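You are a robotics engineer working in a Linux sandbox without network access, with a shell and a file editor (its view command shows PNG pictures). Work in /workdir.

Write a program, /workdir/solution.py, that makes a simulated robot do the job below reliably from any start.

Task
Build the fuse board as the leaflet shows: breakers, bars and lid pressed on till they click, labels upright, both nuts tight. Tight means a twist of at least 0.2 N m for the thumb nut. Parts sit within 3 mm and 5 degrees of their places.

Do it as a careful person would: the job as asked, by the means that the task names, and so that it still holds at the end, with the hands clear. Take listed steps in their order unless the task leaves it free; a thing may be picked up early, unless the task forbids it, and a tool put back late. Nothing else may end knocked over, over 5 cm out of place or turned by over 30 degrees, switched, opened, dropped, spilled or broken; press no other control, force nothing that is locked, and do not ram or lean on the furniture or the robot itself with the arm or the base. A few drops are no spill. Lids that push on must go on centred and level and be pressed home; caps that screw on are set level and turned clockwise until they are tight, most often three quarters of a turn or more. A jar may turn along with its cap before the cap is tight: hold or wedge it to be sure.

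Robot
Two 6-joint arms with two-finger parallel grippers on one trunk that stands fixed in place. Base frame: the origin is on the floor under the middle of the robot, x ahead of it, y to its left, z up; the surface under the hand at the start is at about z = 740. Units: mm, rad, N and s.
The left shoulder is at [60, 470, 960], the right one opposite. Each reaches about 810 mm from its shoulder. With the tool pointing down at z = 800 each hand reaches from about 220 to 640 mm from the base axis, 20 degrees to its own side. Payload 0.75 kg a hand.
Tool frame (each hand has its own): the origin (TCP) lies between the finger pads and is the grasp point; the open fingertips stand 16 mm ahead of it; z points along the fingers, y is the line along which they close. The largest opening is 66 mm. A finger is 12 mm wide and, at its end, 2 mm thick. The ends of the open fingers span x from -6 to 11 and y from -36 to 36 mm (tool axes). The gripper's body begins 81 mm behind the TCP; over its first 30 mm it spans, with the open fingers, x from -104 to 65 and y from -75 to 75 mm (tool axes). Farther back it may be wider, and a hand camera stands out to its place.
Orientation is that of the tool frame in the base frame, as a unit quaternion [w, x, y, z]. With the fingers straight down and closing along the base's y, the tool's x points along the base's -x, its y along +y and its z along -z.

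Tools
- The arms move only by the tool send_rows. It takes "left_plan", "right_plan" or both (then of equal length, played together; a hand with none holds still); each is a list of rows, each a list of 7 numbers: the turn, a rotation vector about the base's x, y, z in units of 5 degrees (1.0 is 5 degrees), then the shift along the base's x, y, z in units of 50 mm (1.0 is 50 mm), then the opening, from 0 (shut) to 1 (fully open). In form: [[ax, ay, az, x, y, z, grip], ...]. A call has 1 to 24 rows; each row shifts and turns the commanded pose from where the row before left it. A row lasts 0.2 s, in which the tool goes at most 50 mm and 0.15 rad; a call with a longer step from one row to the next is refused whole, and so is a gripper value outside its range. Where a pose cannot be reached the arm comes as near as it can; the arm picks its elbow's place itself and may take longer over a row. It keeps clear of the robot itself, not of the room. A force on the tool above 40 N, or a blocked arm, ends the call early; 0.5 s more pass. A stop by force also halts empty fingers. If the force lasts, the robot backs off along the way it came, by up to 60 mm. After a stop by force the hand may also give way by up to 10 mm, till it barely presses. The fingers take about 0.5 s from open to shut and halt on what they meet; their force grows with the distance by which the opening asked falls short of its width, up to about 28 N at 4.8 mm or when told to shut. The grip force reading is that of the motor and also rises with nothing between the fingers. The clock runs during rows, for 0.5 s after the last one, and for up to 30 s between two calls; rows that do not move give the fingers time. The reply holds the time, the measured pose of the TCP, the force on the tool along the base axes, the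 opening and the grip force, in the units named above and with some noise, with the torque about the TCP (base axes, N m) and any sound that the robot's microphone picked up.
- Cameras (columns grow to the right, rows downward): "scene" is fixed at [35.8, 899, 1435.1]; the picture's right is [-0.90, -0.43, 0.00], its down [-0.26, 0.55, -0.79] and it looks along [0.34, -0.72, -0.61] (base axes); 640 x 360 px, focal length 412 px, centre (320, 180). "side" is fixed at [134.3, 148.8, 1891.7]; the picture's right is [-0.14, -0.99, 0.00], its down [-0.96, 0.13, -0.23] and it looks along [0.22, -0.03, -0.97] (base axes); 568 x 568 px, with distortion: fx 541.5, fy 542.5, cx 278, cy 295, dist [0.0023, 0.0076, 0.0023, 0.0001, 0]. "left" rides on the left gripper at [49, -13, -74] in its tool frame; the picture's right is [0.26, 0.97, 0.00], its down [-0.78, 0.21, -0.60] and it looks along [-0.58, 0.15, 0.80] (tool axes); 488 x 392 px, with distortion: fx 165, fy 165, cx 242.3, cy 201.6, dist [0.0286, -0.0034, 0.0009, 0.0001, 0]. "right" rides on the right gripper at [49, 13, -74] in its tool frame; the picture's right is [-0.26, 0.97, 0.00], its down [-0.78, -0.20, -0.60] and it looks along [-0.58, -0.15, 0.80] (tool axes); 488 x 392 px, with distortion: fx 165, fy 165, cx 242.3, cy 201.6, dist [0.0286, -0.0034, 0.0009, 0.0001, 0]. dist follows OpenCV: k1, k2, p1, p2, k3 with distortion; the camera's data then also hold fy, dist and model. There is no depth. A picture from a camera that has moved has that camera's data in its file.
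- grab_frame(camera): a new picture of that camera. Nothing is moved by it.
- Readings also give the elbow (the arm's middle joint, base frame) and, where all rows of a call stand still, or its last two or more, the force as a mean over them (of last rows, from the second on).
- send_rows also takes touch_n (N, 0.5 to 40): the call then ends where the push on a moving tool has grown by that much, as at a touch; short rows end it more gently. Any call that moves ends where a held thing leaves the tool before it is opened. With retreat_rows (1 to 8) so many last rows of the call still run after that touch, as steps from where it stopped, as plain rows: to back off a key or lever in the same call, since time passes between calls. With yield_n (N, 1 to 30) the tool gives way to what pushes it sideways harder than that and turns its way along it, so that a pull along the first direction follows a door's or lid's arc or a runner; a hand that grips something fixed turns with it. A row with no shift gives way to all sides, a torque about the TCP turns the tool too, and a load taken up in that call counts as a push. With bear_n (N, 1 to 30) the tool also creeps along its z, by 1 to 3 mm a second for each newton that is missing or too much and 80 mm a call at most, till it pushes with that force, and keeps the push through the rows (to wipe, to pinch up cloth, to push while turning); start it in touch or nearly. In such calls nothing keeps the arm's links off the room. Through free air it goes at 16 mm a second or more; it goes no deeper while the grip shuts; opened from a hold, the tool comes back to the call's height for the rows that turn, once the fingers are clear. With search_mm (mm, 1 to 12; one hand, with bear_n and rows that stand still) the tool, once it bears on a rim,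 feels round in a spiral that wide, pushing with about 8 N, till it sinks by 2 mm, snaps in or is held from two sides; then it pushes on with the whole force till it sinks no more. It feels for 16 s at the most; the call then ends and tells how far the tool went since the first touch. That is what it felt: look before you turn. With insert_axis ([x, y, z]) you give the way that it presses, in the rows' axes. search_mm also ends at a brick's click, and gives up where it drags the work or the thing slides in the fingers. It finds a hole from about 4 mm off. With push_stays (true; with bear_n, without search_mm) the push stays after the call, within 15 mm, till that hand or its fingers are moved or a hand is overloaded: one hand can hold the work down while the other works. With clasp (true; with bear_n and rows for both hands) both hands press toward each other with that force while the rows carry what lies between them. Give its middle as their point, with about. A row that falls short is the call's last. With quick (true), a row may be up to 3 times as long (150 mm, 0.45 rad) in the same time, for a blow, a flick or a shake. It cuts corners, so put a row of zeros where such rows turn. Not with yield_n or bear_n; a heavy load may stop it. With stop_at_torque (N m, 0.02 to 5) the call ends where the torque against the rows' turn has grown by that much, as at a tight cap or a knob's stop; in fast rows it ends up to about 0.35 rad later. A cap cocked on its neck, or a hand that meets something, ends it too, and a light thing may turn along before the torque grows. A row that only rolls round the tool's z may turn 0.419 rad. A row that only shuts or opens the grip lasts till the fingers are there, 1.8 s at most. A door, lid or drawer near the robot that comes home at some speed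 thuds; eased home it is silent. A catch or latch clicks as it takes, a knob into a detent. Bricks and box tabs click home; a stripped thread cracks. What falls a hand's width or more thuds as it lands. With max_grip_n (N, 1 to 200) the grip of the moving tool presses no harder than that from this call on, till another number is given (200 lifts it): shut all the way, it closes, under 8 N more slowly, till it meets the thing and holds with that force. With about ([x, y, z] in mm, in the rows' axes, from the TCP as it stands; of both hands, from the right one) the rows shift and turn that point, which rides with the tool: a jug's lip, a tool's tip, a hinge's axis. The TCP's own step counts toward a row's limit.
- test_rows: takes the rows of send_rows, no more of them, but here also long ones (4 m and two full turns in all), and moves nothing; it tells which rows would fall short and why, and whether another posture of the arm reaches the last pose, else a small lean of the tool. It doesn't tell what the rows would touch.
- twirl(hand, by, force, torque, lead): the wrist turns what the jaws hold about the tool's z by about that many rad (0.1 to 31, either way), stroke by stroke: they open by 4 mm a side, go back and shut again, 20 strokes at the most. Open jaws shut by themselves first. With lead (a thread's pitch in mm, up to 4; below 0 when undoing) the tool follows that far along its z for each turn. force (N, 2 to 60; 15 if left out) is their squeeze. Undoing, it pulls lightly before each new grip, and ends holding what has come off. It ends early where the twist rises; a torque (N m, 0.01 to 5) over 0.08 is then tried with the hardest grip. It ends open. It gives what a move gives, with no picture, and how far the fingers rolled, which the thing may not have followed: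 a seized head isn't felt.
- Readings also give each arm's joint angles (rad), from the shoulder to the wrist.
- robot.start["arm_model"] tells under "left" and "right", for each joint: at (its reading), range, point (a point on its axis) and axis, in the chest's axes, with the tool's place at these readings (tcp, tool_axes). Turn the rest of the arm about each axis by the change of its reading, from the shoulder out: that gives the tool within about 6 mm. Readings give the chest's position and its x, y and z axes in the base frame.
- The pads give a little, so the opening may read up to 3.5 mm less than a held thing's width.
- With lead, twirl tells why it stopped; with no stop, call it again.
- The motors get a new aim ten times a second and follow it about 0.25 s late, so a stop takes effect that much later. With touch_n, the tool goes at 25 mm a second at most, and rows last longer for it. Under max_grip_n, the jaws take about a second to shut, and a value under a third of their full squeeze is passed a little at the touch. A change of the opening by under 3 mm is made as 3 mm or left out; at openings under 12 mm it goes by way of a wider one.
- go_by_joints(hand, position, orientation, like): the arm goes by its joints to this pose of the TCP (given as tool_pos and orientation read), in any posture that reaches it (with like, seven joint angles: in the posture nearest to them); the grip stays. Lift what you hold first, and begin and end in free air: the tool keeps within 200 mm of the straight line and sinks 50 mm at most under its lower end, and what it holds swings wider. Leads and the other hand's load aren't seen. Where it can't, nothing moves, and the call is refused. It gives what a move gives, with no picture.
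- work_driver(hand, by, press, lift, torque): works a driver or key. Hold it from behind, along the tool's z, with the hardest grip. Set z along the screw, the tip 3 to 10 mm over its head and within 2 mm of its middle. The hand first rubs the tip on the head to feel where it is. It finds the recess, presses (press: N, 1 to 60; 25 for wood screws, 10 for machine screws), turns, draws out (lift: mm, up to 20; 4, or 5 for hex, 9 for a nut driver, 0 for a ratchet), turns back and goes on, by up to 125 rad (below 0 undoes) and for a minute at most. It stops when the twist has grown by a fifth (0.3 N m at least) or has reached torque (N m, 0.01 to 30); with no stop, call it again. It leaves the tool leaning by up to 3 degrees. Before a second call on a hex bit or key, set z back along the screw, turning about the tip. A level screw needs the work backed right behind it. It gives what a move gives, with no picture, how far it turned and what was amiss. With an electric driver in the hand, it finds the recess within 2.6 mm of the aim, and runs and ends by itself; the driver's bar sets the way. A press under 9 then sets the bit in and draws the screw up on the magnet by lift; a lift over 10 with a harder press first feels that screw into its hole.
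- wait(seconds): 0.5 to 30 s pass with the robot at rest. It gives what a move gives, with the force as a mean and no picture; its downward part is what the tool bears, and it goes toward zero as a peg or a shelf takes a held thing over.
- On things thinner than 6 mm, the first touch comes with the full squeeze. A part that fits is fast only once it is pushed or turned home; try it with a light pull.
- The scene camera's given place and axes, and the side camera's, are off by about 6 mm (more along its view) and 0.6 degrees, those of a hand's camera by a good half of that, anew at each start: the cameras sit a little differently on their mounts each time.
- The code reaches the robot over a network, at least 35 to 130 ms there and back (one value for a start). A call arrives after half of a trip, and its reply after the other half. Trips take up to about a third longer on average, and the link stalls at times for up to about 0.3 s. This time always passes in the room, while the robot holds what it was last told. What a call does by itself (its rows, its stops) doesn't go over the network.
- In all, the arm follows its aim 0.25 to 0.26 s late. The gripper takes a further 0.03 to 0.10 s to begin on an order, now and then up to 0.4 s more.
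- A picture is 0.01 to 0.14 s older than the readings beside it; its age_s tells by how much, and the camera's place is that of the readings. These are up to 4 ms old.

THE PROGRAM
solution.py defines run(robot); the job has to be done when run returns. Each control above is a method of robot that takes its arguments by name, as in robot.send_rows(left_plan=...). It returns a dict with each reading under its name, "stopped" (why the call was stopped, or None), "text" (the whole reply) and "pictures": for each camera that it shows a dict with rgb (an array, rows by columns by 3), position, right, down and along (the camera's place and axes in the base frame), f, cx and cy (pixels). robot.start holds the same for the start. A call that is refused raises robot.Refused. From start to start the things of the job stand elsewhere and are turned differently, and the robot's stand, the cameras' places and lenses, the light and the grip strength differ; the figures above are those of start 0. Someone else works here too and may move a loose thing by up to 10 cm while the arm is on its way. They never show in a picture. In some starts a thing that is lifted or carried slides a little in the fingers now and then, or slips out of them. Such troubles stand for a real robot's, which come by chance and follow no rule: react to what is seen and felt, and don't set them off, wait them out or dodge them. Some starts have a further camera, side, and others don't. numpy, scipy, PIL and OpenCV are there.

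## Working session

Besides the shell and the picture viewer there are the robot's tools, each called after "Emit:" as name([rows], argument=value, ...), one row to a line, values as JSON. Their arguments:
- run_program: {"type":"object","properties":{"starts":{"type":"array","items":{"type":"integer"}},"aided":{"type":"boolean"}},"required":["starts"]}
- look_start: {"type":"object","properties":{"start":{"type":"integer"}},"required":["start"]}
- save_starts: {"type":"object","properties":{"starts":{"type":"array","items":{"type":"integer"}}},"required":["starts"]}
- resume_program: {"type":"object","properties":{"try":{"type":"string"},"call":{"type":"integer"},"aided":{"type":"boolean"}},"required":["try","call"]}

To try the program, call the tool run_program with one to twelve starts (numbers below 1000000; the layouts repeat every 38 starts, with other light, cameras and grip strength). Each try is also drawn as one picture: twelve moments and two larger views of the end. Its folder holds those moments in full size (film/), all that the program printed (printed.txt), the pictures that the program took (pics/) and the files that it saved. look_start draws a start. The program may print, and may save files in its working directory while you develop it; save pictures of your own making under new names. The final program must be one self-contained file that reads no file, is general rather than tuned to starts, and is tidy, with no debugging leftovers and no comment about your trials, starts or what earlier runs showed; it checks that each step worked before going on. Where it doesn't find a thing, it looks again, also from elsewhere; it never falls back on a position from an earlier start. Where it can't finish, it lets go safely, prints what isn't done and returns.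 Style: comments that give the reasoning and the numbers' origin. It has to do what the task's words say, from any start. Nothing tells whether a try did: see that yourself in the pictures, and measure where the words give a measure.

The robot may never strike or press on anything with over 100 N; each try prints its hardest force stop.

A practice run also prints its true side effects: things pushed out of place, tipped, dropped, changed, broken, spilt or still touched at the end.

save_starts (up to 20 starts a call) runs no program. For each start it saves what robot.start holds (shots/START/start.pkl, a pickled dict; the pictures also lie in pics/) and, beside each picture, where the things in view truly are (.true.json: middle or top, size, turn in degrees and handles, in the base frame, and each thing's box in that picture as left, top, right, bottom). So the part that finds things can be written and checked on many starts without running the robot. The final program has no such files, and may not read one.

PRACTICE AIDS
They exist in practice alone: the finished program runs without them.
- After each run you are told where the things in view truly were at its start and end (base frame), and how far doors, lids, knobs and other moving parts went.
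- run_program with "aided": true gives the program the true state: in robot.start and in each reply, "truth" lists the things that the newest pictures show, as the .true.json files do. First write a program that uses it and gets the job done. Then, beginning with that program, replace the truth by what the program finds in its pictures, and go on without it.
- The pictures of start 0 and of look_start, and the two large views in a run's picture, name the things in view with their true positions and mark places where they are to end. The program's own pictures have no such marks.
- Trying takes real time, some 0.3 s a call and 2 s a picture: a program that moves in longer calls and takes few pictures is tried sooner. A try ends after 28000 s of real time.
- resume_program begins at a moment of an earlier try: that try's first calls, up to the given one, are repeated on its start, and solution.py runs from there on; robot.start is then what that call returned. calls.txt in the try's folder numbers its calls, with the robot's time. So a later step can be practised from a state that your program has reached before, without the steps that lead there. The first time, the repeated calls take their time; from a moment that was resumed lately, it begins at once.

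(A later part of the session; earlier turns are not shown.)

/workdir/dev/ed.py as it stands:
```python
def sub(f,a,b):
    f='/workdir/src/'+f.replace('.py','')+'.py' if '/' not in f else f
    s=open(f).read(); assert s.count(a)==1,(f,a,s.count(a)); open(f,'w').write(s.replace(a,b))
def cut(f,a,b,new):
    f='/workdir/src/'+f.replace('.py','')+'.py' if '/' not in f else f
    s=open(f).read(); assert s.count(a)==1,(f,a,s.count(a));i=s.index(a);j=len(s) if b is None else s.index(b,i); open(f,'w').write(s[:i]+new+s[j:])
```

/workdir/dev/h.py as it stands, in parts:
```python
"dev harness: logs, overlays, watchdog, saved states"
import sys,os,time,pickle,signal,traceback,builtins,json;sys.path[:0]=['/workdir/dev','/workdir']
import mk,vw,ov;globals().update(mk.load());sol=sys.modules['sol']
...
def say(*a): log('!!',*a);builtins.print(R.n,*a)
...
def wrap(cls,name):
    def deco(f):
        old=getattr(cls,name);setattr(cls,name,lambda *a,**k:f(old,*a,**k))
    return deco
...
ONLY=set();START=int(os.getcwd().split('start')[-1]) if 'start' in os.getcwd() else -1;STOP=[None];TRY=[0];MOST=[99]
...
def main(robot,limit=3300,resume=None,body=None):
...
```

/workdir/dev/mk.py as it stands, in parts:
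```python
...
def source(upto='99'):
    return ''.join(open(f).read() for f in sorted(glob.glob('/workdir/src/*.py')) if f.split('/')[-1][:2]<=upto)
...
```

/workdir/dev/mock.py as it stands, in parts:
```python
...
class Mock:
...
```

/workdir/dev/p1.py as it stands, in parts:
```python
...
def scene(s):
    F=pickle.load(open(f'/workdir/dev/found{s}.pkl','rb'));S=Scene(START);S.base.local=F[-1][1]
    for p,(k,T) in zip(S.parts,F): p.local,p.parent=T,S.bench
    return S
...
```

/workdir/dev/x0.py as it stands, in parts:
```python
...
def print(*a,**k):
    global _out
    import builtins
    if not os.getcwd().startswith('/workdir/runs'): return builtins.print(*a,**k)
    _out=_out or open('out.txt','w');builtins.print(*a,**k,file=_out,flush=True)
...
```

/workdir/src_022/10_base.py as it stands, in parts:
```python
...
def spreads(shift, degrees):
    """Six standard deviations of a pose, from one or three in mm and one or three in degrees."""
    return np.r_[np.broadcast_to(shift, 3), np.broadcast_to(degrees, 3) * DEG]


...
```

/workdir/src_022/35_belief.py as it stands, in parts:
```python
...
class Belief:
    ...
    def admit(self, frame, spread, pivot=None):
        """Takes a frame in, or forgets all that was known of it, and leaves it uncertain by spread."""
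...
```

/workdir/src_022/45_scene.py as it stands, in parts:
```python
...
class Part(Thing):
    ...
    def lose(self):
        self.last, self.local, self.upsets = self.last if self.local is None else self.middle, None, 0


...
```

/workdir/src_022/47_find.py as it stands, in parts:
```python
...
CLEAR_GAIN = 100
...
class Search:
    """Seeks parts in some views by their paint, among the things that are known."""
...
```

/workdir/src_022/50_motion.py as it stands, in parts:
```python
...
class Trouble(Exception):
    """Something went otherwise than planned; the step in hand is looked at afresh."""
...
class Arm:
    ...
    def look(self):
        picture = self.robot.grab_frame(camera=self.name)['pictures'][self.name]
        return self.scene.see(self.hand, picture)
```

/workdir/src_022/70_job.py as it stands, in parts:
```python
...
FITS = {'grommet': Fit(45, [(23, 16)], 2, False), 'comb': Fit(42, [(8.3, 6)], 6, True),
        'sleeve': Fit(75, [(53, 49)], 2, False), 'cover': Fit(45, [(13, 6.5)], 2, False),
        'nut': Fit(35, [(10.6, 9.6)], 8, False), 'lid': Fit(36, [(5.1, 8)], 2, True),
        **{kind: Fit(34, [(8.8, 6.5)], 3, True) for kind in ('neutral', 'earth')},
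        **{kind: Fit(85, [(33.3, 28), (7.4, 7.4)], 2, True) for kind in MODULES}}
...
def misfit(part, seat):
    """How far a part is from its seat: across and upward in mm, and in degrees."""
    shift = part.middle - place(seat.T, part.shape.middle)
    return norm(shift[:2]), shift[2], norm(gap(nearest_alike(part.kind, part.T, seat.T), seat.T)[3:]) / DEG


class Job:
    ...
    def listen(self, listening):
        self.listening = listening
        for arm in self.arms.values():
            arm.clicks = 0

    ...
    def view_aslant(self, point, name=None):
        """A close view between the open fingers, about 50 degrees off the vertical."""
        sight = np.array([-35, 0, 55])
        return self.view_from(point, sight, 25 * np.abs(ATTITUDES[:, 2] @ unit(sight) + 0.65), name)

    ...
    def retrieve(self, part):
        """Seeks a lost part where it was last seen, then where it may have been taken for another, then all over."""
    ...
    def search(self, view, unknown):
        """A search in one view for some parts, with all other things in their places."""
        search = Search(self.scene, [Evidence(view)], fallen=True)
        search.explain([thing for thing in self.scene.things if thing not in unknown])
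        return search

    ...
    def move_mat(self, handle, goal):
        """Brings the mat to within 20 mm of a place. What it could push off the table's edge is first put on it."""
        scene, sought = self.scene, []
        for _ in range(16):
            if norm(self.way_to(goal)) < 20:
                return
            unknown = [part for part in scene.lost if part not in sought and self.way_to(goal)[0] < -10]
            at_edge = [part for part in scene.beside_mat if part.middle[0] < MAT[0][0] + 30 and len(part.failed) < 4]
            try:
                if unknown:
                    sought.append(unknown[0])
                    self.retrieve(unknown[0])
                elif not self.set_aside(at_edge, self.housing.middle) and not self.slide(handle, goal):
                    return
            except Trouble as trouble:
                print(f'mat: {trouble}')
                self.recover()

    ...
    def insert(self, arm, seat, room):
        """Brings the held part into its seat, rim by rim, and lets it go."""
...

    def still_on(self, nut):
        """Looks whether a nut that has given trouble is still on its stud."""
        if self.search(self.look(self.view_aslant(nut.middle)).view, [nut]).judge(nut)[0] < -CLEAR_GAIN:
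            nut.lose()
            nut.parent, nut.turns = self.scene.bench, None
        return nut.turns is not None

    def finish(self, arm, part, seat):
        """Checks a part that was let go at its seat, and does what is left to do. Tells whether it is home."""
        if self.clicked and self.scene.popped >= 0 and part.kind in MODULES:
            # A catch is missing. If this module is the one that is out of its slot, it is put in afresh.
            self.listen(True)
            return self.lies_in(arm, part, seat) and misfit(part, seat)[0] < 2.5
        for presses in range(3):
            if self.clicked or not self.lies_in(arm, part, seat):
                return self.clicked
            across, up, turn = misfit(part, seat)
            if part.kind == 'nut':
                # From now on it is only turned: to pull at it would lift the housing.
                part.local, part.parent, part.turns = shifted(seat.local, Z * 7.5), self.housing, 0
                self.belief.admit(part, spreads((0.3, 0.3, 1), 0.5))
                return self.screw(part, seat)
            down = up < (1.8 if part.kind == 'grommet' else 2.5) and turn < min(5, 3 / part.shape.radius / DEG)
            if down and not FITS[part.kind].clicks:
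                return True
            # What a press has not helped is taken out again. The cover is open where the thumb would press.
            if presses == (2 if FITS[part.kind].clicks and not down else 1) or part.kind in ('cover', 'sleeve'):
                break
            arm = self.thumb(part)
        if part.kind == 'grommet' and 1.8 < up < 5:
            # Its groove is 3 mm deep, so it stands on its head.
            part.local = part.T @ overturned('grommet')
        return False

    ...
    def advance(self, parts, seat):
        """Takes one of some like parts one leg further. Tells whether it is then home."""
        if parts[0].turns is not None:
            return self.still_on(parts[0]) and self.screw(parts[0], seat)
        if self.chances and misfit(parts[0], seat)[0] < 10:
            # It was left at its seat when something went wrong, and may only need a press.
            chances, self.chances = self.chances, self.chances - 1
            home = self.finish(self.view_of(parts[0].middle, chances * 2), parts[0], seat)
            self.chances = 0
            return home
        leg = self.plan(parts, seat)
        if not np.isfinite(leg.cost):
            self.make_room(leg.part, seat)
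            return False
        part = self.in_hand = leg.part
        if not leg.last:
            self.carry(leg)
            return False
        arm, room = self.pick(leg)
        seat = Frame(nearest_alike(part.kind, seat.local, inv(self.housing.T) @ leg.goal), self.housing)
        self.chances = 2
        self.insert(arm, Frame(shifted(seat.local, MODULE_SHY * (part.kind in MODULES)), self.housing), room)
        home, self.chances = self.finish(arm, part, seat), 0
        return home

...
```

View /workdir/v/a.png

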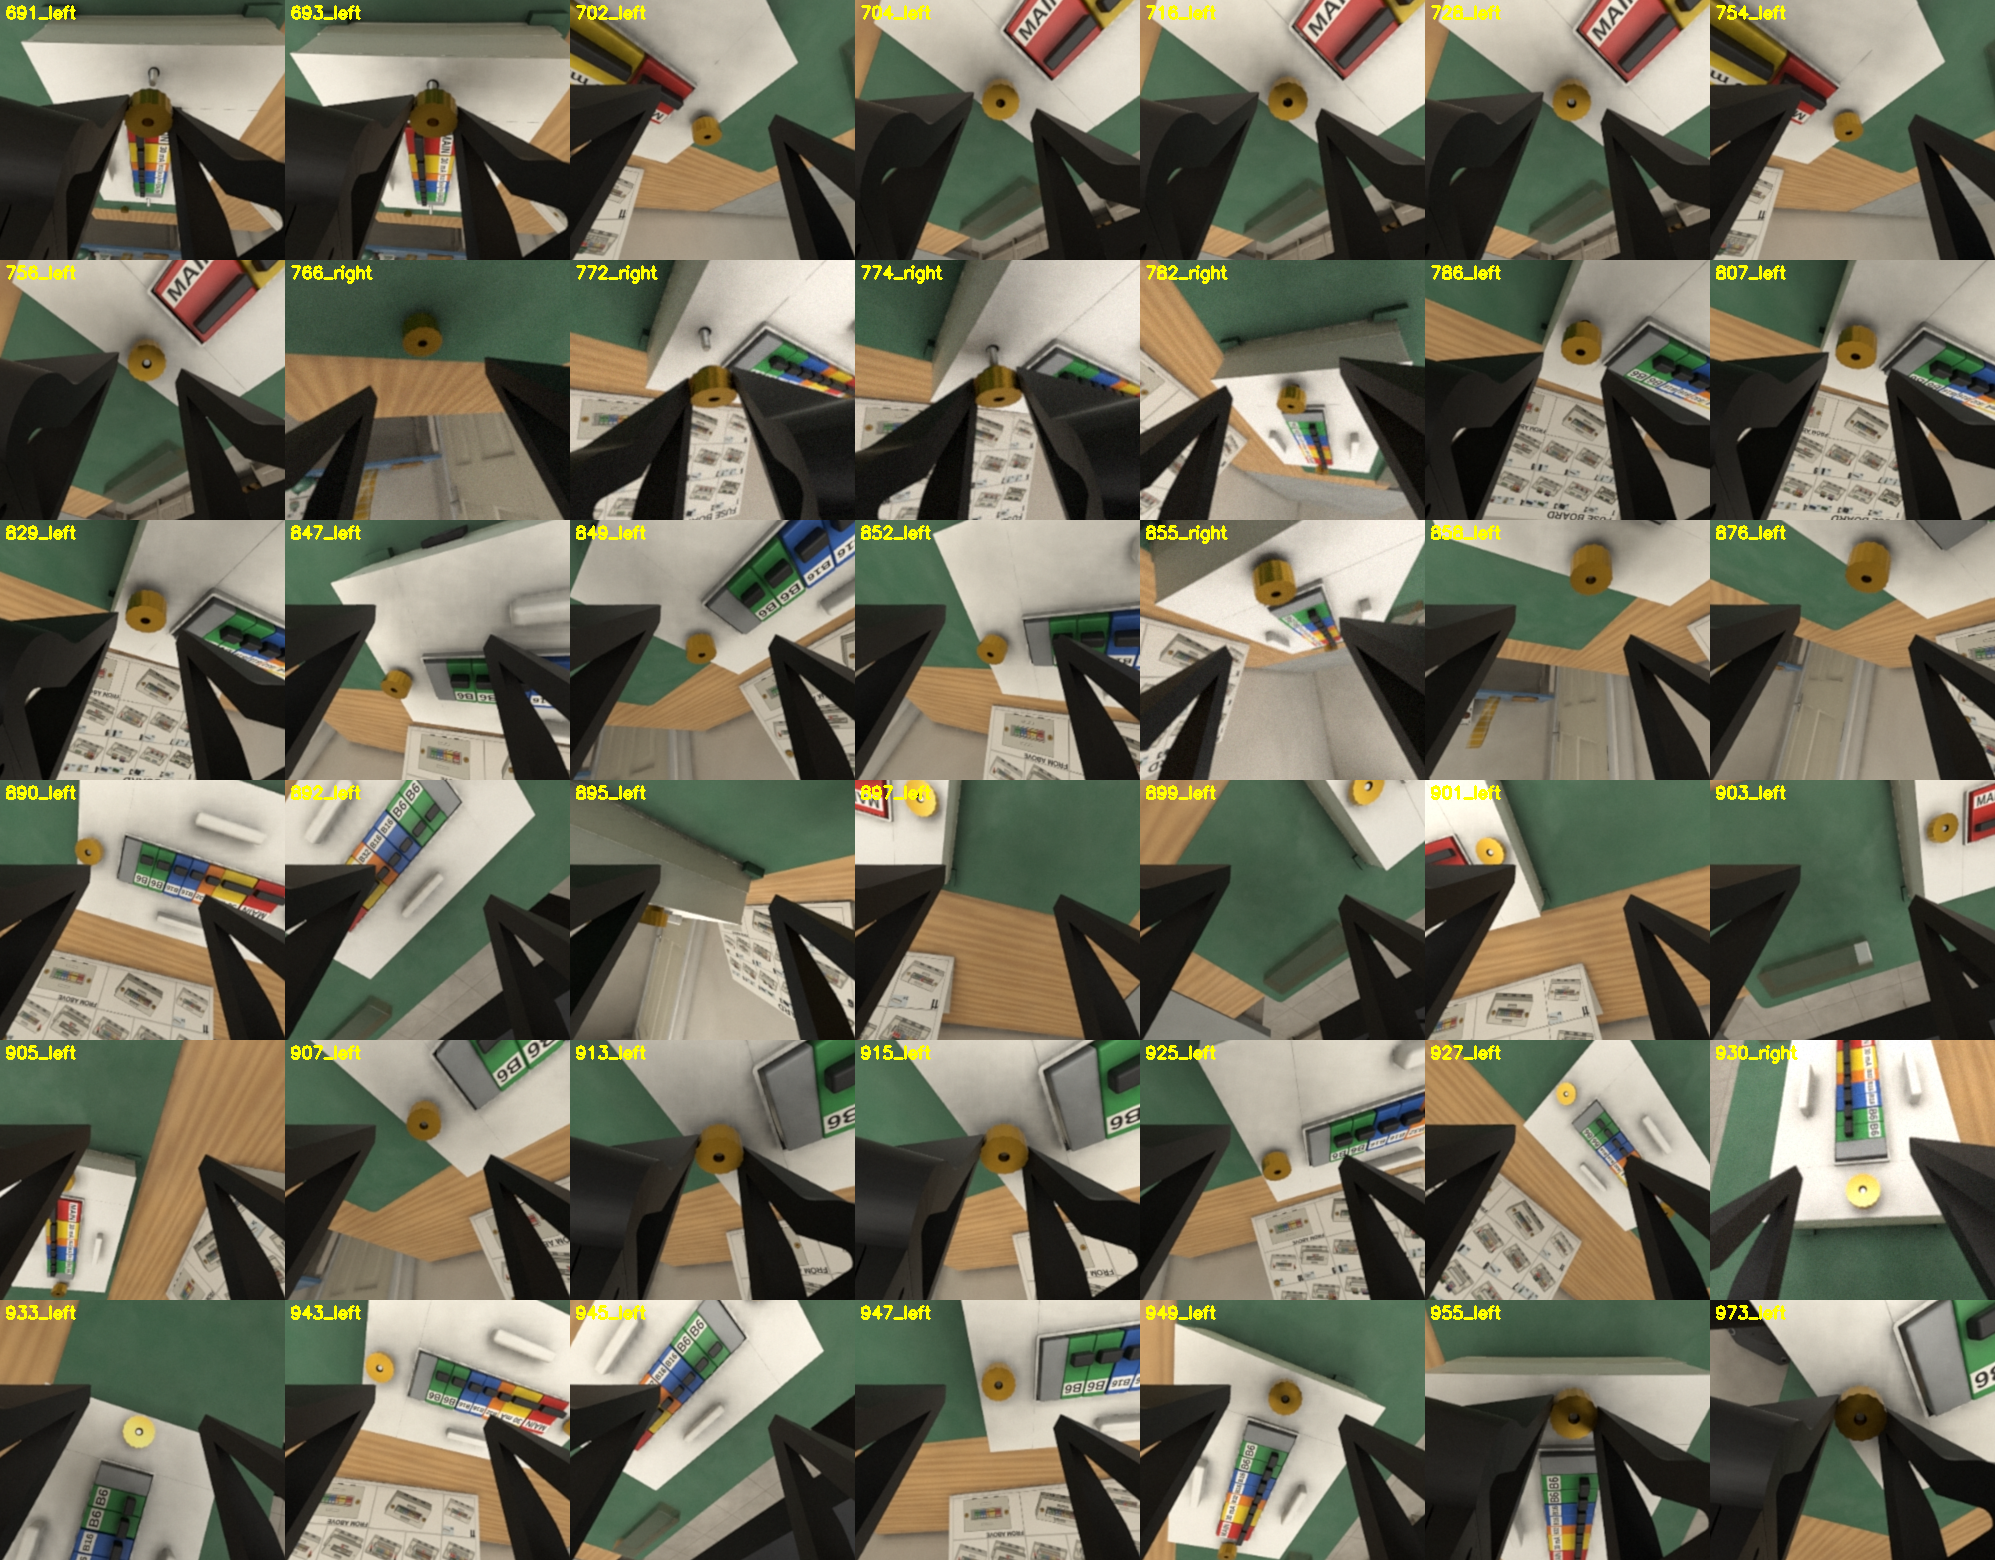

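View /workdir/v/b.png

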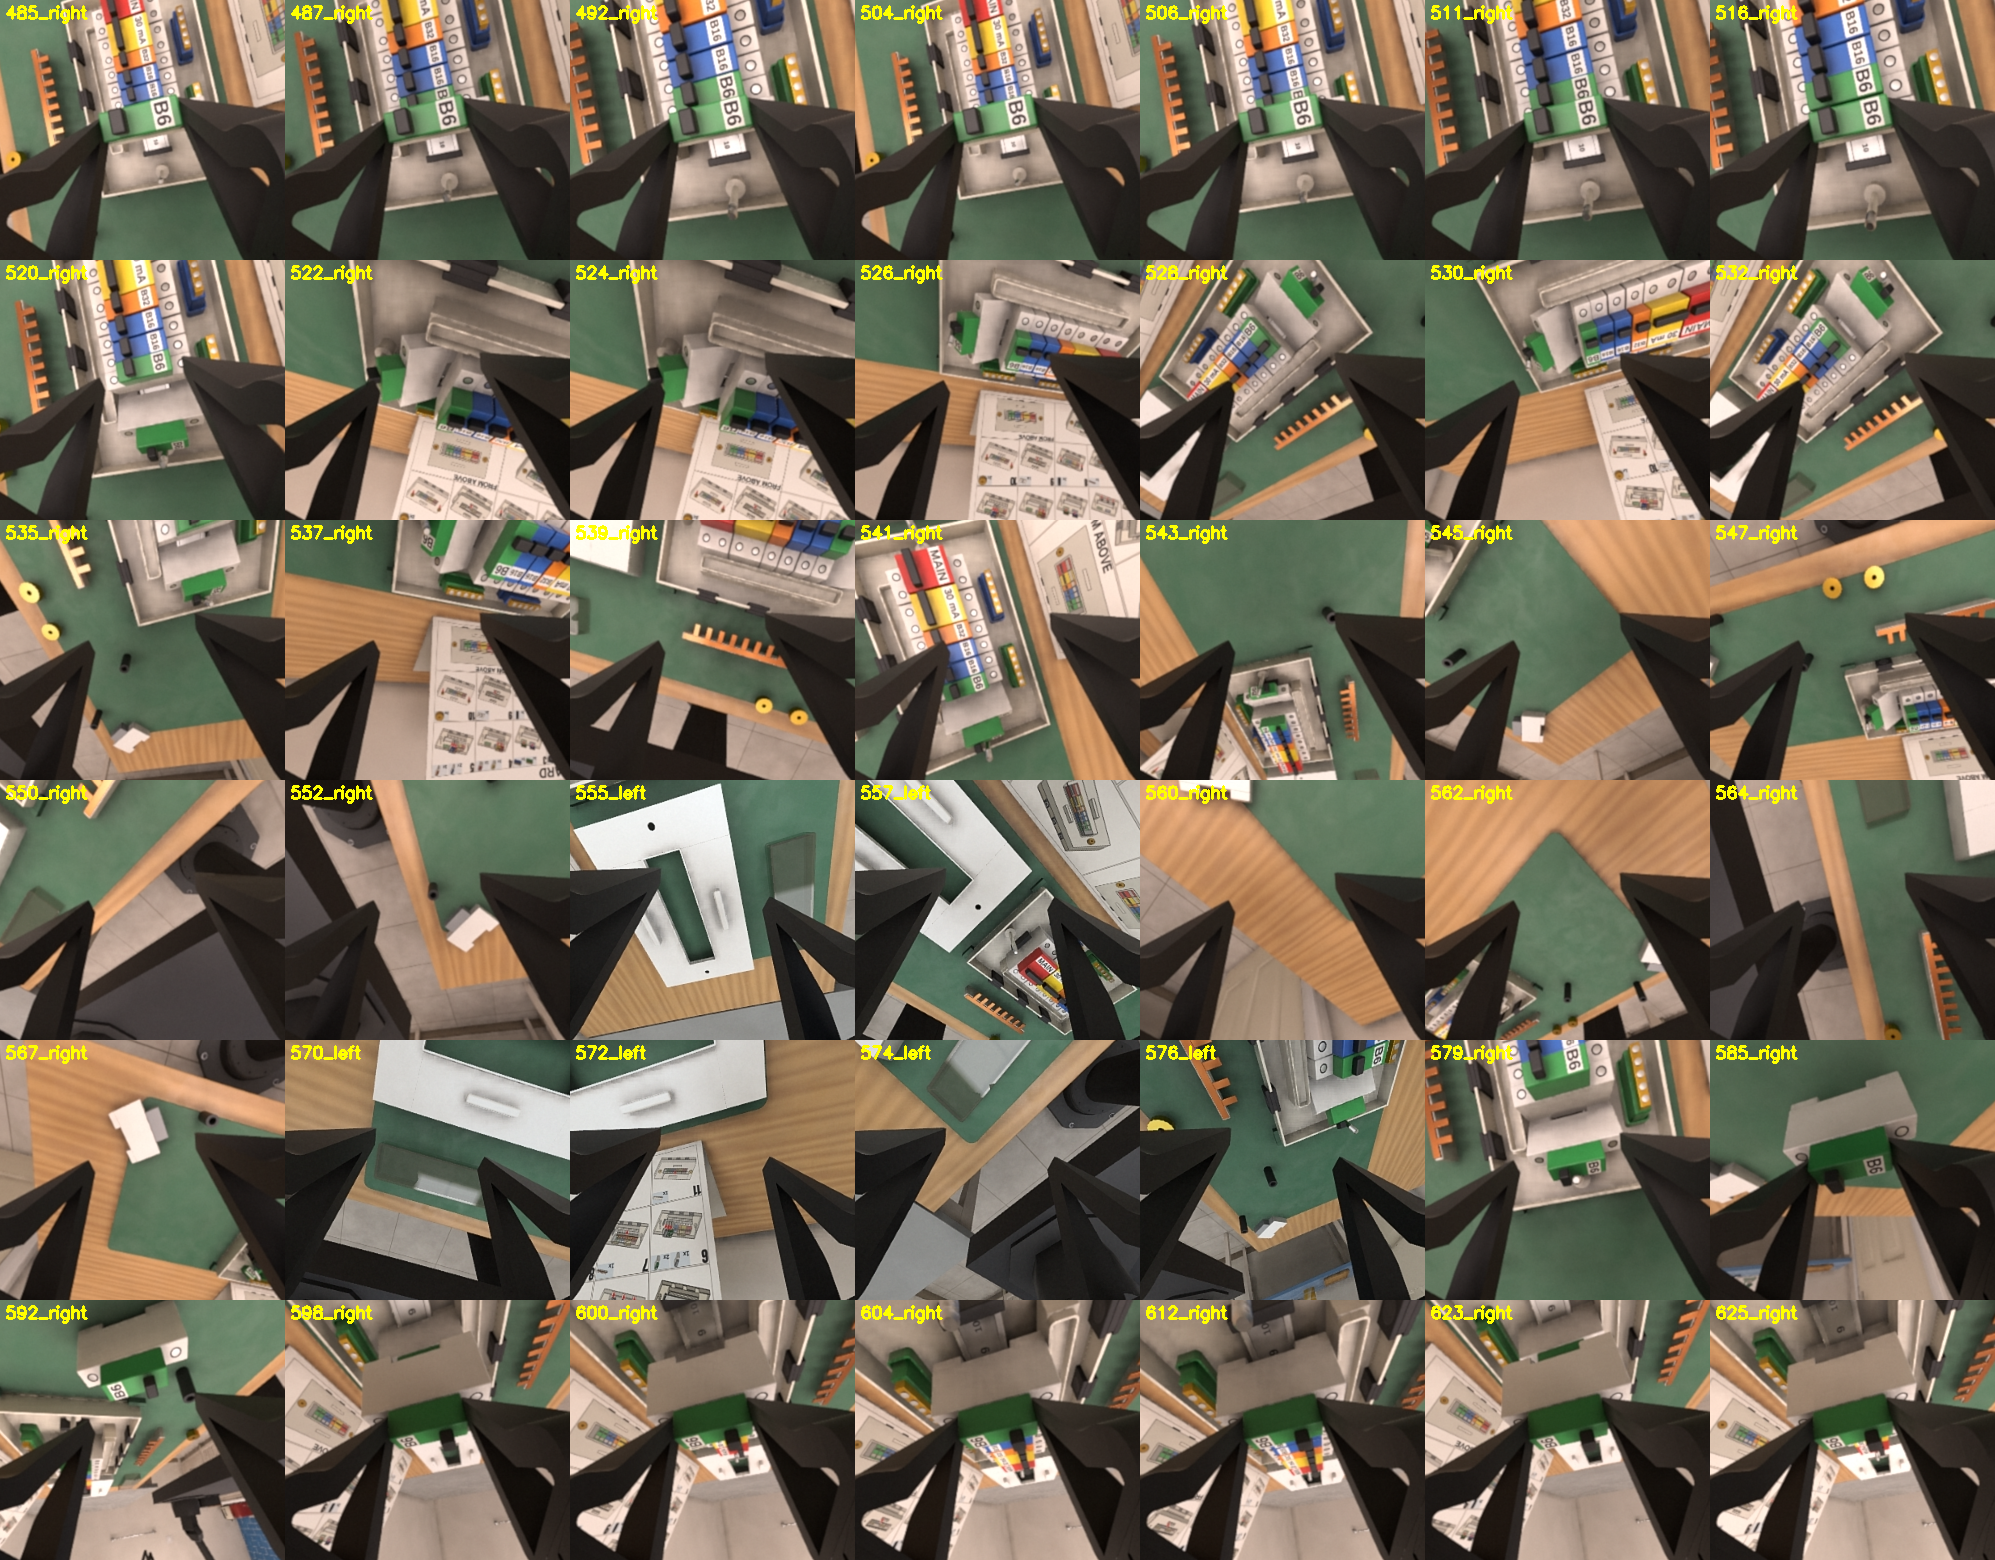

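```bash
cd /workdir; cat > /tmp/e3.py <<'E'
import sys;sys.path[:0]=['/workdir/dev']
from ed import *
cut('70_job','''    def still_on(self, nut):''','''    def finish(self''','''    def still_on(self, nut, seat):
        """Looks whether a nut that has given trouble is still on its stud. To pull at one that is would drag the
        housing away, so one that is missed is sought first; a loose one, 25 mm wide, can't lie close to the stud."""
        if self.search(self.look(self.view_aslant(nut.middle)).view, [nut]).judge(nut)[0] < -CLEAR_GAIN:
            local = nut.local
            nut.lose()
            nut.parent = self.scene.bench
            self.retrieve(nut)
            if nut.local is None or misfit(nut, seat)[0] > 20:
                nut.turns = None
            else:
                nut.local, nut.parent = local, self.housing
                self.belief.admit(nut, spreads((0.3, 0.3, 1), 0.5))
        return nut.turns is not None

''')
sub('70_job','self.still_on(parts[0]) and','self.still_on(parts[0], seat) and')
sub('70_job','''        for _ in range(16):
            self.listen(FITS''','''        for _ in range(20):
            self.listen(FITS''')
E
./py /tmp/e3.py; grep -h "heard" runs/0[12]*/out.txt | sed 's/.*>> //' | sort | uniq -c | sort -rn | head -12; grep -n -A16 "def take" src/47_find.py
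cat > dev/mocknut.py <<'E'
import sys,os;sys.path.insert(0,'/workdir/dev')
from mock import *
import h
K=[]
@wrap(Job,'bout')
def _(old,s,*a):
    if not K: K.append(1);raise Trouble('MOCK missed')
    old(s,*a);raise SystemExit('second bout ran')
@wrap(Job,'still_on')
def _(old,s,nut,seat):
    f=Search.judge;n=[]
    def judge(b,t):
        r=f(b,t)
        if t is nut and not n and sys._getframe(1).f_code.co_name=='still_on': n.append(1);return np.array([-1e5,*r[1:]])
        return r
    Search.judge=judge
    try: r=old(s,nut,seat)
    finally: Search.judge=f
    say('still_on',r,n,misfit(nut,seat),nut.turns);return r
n=0;d=f'/tmp/mockn';os.system(f'rm -rf {d}');os.makedirs(d);os.chdir(d)
h.MOST[0]=6;h.ONLY.update('cover nut'.split())
main(Mock(n,0),100)
E
cd dev; timeout 110 ../py mocknut.py 2>&1 | tail -12; tail -12 /tmp/mockn/out.txt | cut -c1-160
```

```text
    390 ['heard: snap']
      9 ['heard: snap', 'stops so far: 2, the hardest at 40 N']
      9 ['heard: snap', 'stops so far: 1, the hardest at 40 N']
      8 ['heard: pop']
      5 ['heard: thud']
      3 ['heard: snap', 'stops so far: 4, the hardest at 45 N']
      2 ['heard: snap', 'stopped in row 4 (left hand): the force on the tool passed its limit at 40 N (the readings are from after the stop); the commanded']
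      1 ['heard: thud', 'stopped in row 17 (left hand): the force on the tool passed its limit at 40 N (the readings are from after the stop); the commande']
      1 ['heard: thud', 'stopped in row 11 (left hand): the force on the tool passed its limit at 40 N (the readings are from after the stop); the commande']
      1 ['heard: snap', 'stops so far: 3, the hardest at 45 N']
      1 ['heard: snap', 'stopped in row 5 (left hand): the force on the tool passed its limit at 40 N (the readings are from after the stop); the commanded']
      1 ['heard: pop', 'stops so far: 4, the hardest at 45 N', 'stopped in row 10 (left hand): the held thing left the tool; the commanded pose is now the measured one']
284:    def take(self, part, poses, least):
285-        """Puts a part at the one of some rough poses that fits best, if well enough. Tells whether it did."""
286-        belief, found = self.scene.belief, []
287-        before = belief.memory()
288-        for T in poses:
289-            belief.recall(before)
290-            found.append((self.fit(part, T), belief.memory()))
291-        share, after = max(found, key=lambda entry: entry[0])
292-        belief.recall(after if share >= least else before)
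293-        if share < least:
294-            part.local = None
295-        return share >= least
296-
297-    def tumbled(self, nut):
298-        """All the ways in which a nut may rest where it is."""
299-        R = np.vstack([UPRIGHT, ON_BACK, spin(2, np.arange(0, 360, 20) * DEG) @ ON_SIDE[0]])
300-        return self.relief.settle(nut.shape, self.rests['nut'], pose(R, place(nut.T, WHEEL) - R @ WHEEL))
  File "/workdir/src/70_job.py", line 714, in screw
    self.bout(arm, nut, stroke)
    ~~~~~~~~~^^^^^^^^^^^^^^^^^^
  File "/workdir/dev/h.py", line 26, in <lambda>
    old=getattr(cls,name);setattr(cls,name,lambda *a,**k:f(old,*a,**k))
                                                         ~^^^^^^^^^^^^
  File "/workdir/dev/mocknut.py", line 8, in _
    old(s,*a);raise SystemExit('second bout ran')
              ^^^^^^^^^^^^^^^^^^^^^^^^^^^^^^^^^^^
SystemExit: second bout ran

118 end t 126 wall 45 wait 16 pics 29
  File "/workdir/src/70_job.py", line 714, in screw
    self.bout(arm, nut, stroke)
    ~~~~~~~~~^^^^^^^^^^^^^^^^^^
  File "/workdir/dev/h.py", line 26, in <lambda>
    old=getattr(cls,name);setattr(cls,name,lambda *a,**k:f(old,*a,**k))
                                                         ~^^^^^^^^^^^^
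  File "/workdir/dev/mocknut.py", line 8, in _
    old(s,*a);raise SystemExit('second bout ran')
              ^^^^^^^^^^^^^^^^^^^^^^^^^^^^^^^^^^^
SystemExit: second bout ran

 118 !! end t 126 wall 45 wait 16 pics 29
```

```bash
cd /workdir; grep "still_on (\|!! still_on\|!! nut" /tmp/mockn/out.txt | cut -c1-200; ./py -c "import sys;sys.path[:0]=['dev'];import mk;open('solution.py','w').write(mk.source())"; ./py -c "import solution; print('ok')"; awk 'length>120' solution.py | wc -l; cp -r src src_024; cp runs/024_start233/solution.py dev/solution_024.py
```

```text
  75 !! nut: MOCK missed
  81 !! still_on True [1] (np.float64(0.070980596863388), np.float64(7.855912129001908), np.float64(0.05362961101217622)) 0
  90 !! nut: the fingers have lost the nut
  96 !! still_on True [1] (np.float64(0.6609554302058886), np.float64(8.777919190176618), np.float64(0.1593656424175034)) 0.7638888888888888
ok
0
```

Emit:
run_program(starts=[240,241,242])

```text
start 240: the program ran to its end; ended at 1871 s after 1067 calls; force stops 5, the hardest at 40 N; side effects: none; picture: runs/025_start240/film.png
truly, at the start (base frame, mm): cable grommet middle [504.0, 227.0, 759.0], turned -134.0 degrees; cable grommet middle [285.0, 370.0, 751.0], turned 96.0 degrees; cable grommet middle [366.0, 135.0, 759.0], turned -1.0 degrees; spacer sleeve middle [394.0, 47.0, 768.0], turned -142.0 degrees; spacer sleeve middle [348.0, -171.0, 768.0], turned 8.0 degrees; front cover middle [564.0, 446.0, 772.0], turned 1.0 degrees; neutral bar middle [313.0, 226.0, 755.0], turned -148.0 degrees; earth bar middle [489.0, -189.0, 755.0], turned 8.0 degrees; main switch middle [663.0, -362.0, 762.0], turned -16.0 degrees; trip switch middle [319.0, -312.0, 766.0], turned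 -153.0 degrees; orange breaker middle [578.0, -215.0, 786.0], turned -90.0 degrees; blue breaker middle [468.0, -315.0, 786.0], turned -90.0 degrees; blue breaker middle [578.0, -155.0, 786.0], turned -90.0 degrees; green breaker middle [468.0, -270.0, 786.0], turned -90.0 degrees; green breaker middle [468.0, -225.0, 786.0], turned -90.0 degrees; blanking module middle [397.0, -359.0, 756.0], turned -90.0 degrees
truly, at the end (base frame, mm): cable grommet middle [451.0, 135.0, 764.0], turned -90.0 degrees; cable grommet middle [451.0, -5.0, 764.0], turned -90.0 degrees; cable grommet middle [451.0, 65.0, 764.0], turned -89.0 degrees; spacer sleeve middle [537.0, 187.0, 788.0], turned 69.0 degrees; spacer sleeve middle [537.0, -57.0, 788.0], turned 136.0 degrees; front cover middle [537.0, 65.0, 801.0], turned 90.0 degrees; neutral bar middle [600.0, 113.0, 769.0], turned 90.0 degrees; earth bar middle [601.0, 17.0, 769.0], turned 91.0 degrees; main switch middle [536.0, 137.0, 791.0], turned -90.0 degrees; trip switch middle [536.0, 102.0, 790.0], turned -90.0 degrees; orange breaker middle [537.0, 75.0, 790.0], turned -90.0 degrees; blue breaker middle [537.0, 57.0, 790.0], turned -90.0 degrees; blue breaker middle [537.0, 38.0, 791.0], turned -89.0 degrees; green breaker middle [537.0, 20.0, 791.0], turned -89.0 degrees; green breaker middle [537.0, 2.0, 791.0], turned -89.0 degrees; blanking module middle [537.0, -16.0, 786.0], turned -90.0 degrees
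The grommet is seen in its seat.
The grommet is seen in its seat.
The grommet is seen in its seat.
The neutral has clicked in.
The earth has clicked in.
main: the main is not where it was
main: the main is not where it was
The main has clicked in.
The trip has clicked in.
The orange has clicked in.
The blue has clicked in.
The blue has clicked in.
green: the green is not to be seen at its seat
The green has clicked in.
green: the green is not to be seen at its seat
green: the green has turned in the fingers
green: the green has turned in the fingers
The green has clicked in.
The blank has clicked in.
The comb has clicked in.
The sleeve is seen in its seat.
The sleeve is seen in its seat.
The cover is seen in its seat.
The nut is down after 6.3 turns, twisted by 0.33 N m.
The nut is down after 6.5 turns, twisted by 0.27 N m.
The lid has clicked in.
mat: the left arm fell short: stopped in row 6 (left hand): the force on the tool passed its limit at 40 N (the readings are from after the stop); the commanded pose is now the measured one
The fuse board is built.

start 241: the program ran to its end; ended at 1504 s after 845 calls; force stops 0; side effects: none; picture: runs/025_start241/film.png
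truly, at the start (base frame, mm): cable grommet middle [336.0, 129.0, 756.0], turned 27.0 degrees; cable grommet middle [675.0, 326.0, 759.0], turned -132.0 degrees; cable grommet middle [337.0, -75.0, 751.0], turned -93.0 degrees; spacer sleeve middle [390.0, -253.0, 768.0], turned -139.0 degrees; spacer sleeve middle [473.0, -63.0, 768.0], turned 156.0 degrees; front cover middle [573.0, 540.0, 773.0], turned 91.0 degrees; neutral bar middle [448.0, 18.0, 755.0], turned -143.0 degrees; earth bar middle [464.0, -249.0, 755.0], turned 176.0 degrees; main switch middle [665.0, -250.0, 766.0], turned -65.0 degrees; trip switch middle [335.0, 10.0, 763.0], turned 179.0 degrees; orange breaker middle [628.0, -115.0, 786.0], turned -90.0 degrees; blue breaker middle [518.0, -215.0, 786.0], turned -90.0 degrees; blue breaker middle [628.0, -55.0, 786.0], turned -90.0 degrees; green breaker middle [518.0, -170.0, 786.0], turned -90.0 degrees; green breaker middle [518.0, -125.0, 786.0], turned -90.0 degrees; blanking module middle [429.0, -153.0, 757.0], turned -54.0 degrees
truly, at the end (base frame, mm): cable grommet middle [486.0, 216.0, 764.0], turned 92.0 degrees; cable grommet middle [488.0, 146.0, 764.0], turned -88.0 degrees; cable grommet middle [490.0, 76.0, 764.0], turned -88.0 degrees; spacer sleeve middle [577.0, 26.0, 788.0], turned 98.0 degrees; spacer sleeve middle [570.0, 270.0, 788.0], turned 147.0 degrees; front cover middle [574.0, 149.0, 801.0], turned -88.0 degrees; neutral bar middle [636.0, 198.0, 769.0], turned 91.0 degrees; earth bar middle [639.0, 102.0, 769.0], turned 92.0 degrees; main switch middle [572.0, 219.0, 790.0], turned -89.0 degrees; trip switch middle [573.0, 183.0, 790.0], turned -89.0 degrees; orange breaker middle [574.0, 157.0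, 791.0], turned -89.0 degrees; blue breaker middle [574.0, 140.0, 790.0], turned -89.0 degrees; blue breaker middle [575.0, 122.0, 790.0], turned -89.0 degrees; green breaker middle [575.0, 105.0, 791.0], turned -88.0 degrees; green breaker middle [576.0, 85.0, 791.0], turned -89.0 degrees; blanking module middle [575.0, 66.0, 787.0], turned -89.0 degrees
The grommet is seen in its seat.
The grommet is seen in its seat.
The grommet is seen in its seat.
The neutral has clicked in.
The earth has clicked in.
The main has clicked in.
The trip has clicked in.
The orange has clicked in.
The blue has clicked in.
The blue has clicked in.
The green has clicked in.
The green has clicked in.
blank: the blank has turned in the fingers
The blank has clicked in.
The comb has clicked in.
The sleeve is seen in its seat.
The sleeve is seen in its seat.
The cover is seen in its seat.
The nut is down after 6.4 turns, twisted by 0.24 N m.
nut: the nut is not where it was
The nut is down after 6.2 turns, twisted by 0.30 N m.
The lid has clicked in.
The fuse board is built.

start 242: the program ran to its end; ended at 1767 s after 986 calls; force stops 1, the hardest at 40 N; side effects: none; picture: runs/025_start242/film.png
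truly, at the start (base frame, mm): cable grommet middle [330.0, -33.0, 746.0], turned 121.0 degrees; cable grommet middle [448.0, -107.0, 759.0], turned -7.0 degrees; cable grommet middle [332.0, 153.0, 755.0], turned -4.0 degrees; spacer sleeve middle [379.0, -204.0, 768.0], turned -123.0 degrees; spacer sleeve middle [592.0, -257.0, 768.0], turned -163.0 degrees; front cover middle [571.0, 461.0, 773.0], turned 106.0 degrees; neutral bar middle [380.0, 79.0, 755.0], turned -156.0 degrees; earth bar middle [349.0, -252.0, 755.0], turned -146.0 degrees; main switch middle [665.0, -358.0, 765.0], turned -90.0 degrees; trip switch middle [518.0, -165.0, 786.0], turned -90.0 degrees; orange breaker middle [628.0, -215.0, 786.0], turned -90.0 degrees; blue breaker middle [518.0, -315.0, 786.0], turned -90.0 degrees; blue breaker middle [628.0, -155.0, 786.0], turned -90.0 degrees; green breaker middle [518.0, -270.0, 786.0], turned -90.0 degrees; green breaker middle [518.0, -225.0, 786.0], turned -90.0 degrees; blanking module middle [347.0, -113.0, 757.0], turned -180.0 degrees
truly, at the end (base frame, mm): cable grommet middle [488.0, -15.0, 764.0], turned 91.0 degrees; cable grommet middle [487.0, 55.0, 764.0], turned -89.0 degrees; cable grommet middle [485.0, 125.0, 764.0], turned -89.0 degrees; spacer sleeve middle [570.0, 178.0, 788.0], turned -126.0 degrees; spacer sleeve middle [573.0, -66.0, 788.0], turned -53.0 degrees; front cover middle [572.0, 56.0, 801.0], turned -89.0 degrees; neutral bar middle [636.0, 105.0, 769.0], turned 90.0 degrees; earth bar middle [637.0, 9.0, 769.0], turned 91.0 degrees; main switch middle [571.0, 129.0, 790.0], turned -89.0 degrees; trip switch middle [572.0, 92.0, 791.0], turned -90.0 degrees; orange breaker middle [572.0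, 65.0, 791.0], turned -90.0 degrees; blue breaker middle [572.0, 48.0, 791.0], turned -90.0 degrees; blue breaker middle [573.0, 30.0, 791.0], turned -90.0 degrees; green breaker middle [573.0, 12.0, 791.0], turned -90.0 degrees; green breaker middle [573.0, -8.0, 791.0], turned -90.0 degrees; blanking module middle [573.0, -25.0, 786.0], turned -90.0 degrees
The grommet is seen in its seat.
The grommet is seen in its seat.
grommet: the grommet is upside down
The grommet is seen in its seat.
The neutral has clicked in.
The earth has clicked in.
The main has clicked in.
The trip has clicked in.
The orange has clicked in.
The blue has clicked in.
The blue has clicked in.
The green has clicked in.
The green has clicked in.
The blank has clicked in.
The comb has clicked in.
The sleeve is seen in its seat.
The sleeve is seen in its seat.
The cover is seen in its seat.
The nut is down after 6.3 turns, twisted by 0.26 N m.
rail: no hand reaches the orange
rail: the fingers missed their hold
nut: the nut is not where it was
The nut is down after 6.3 turns, twisted by 0.46 N m.
The lid has clicked in.
Not done: a part has popped out of its catch
```

```bash
cd /workdir; cmp solution.py runs/025_start240/solution.py && echo same; ./py - <<'E'
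import cv2,numpy as np,os
ims=[]
for r,s in [('024',x) for x in range(233,240)]+[('025',x) for x in (240,241,242)]:
    d=f'runs/{r}_start{s}/film/';im=cv2.imread(d+sorted(os.listdir(d))[-1])[20:380,140:540].copy();cv2.putText(im,str(s),(5,25),0,0.8,(0,255,255),2);ims.append(im)
cv2.imwrite('v/b.png',np.vstack([np.hstack(ims[:5]),np.hstack(ims[5:])]))
E
```

```text
same
```

View /workdir/v/b.png

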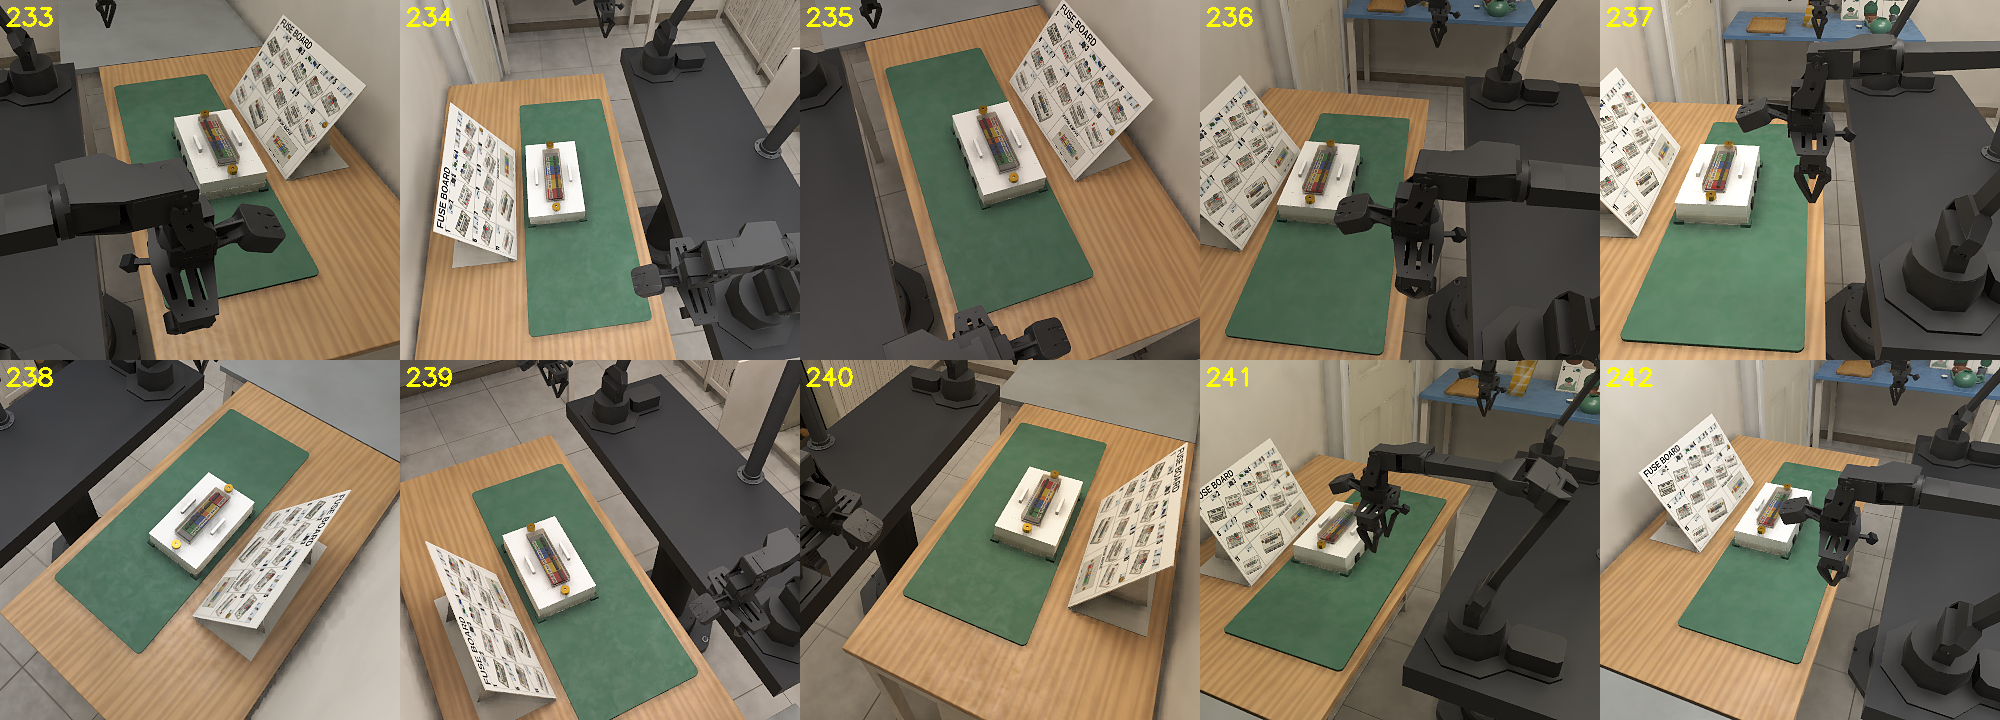

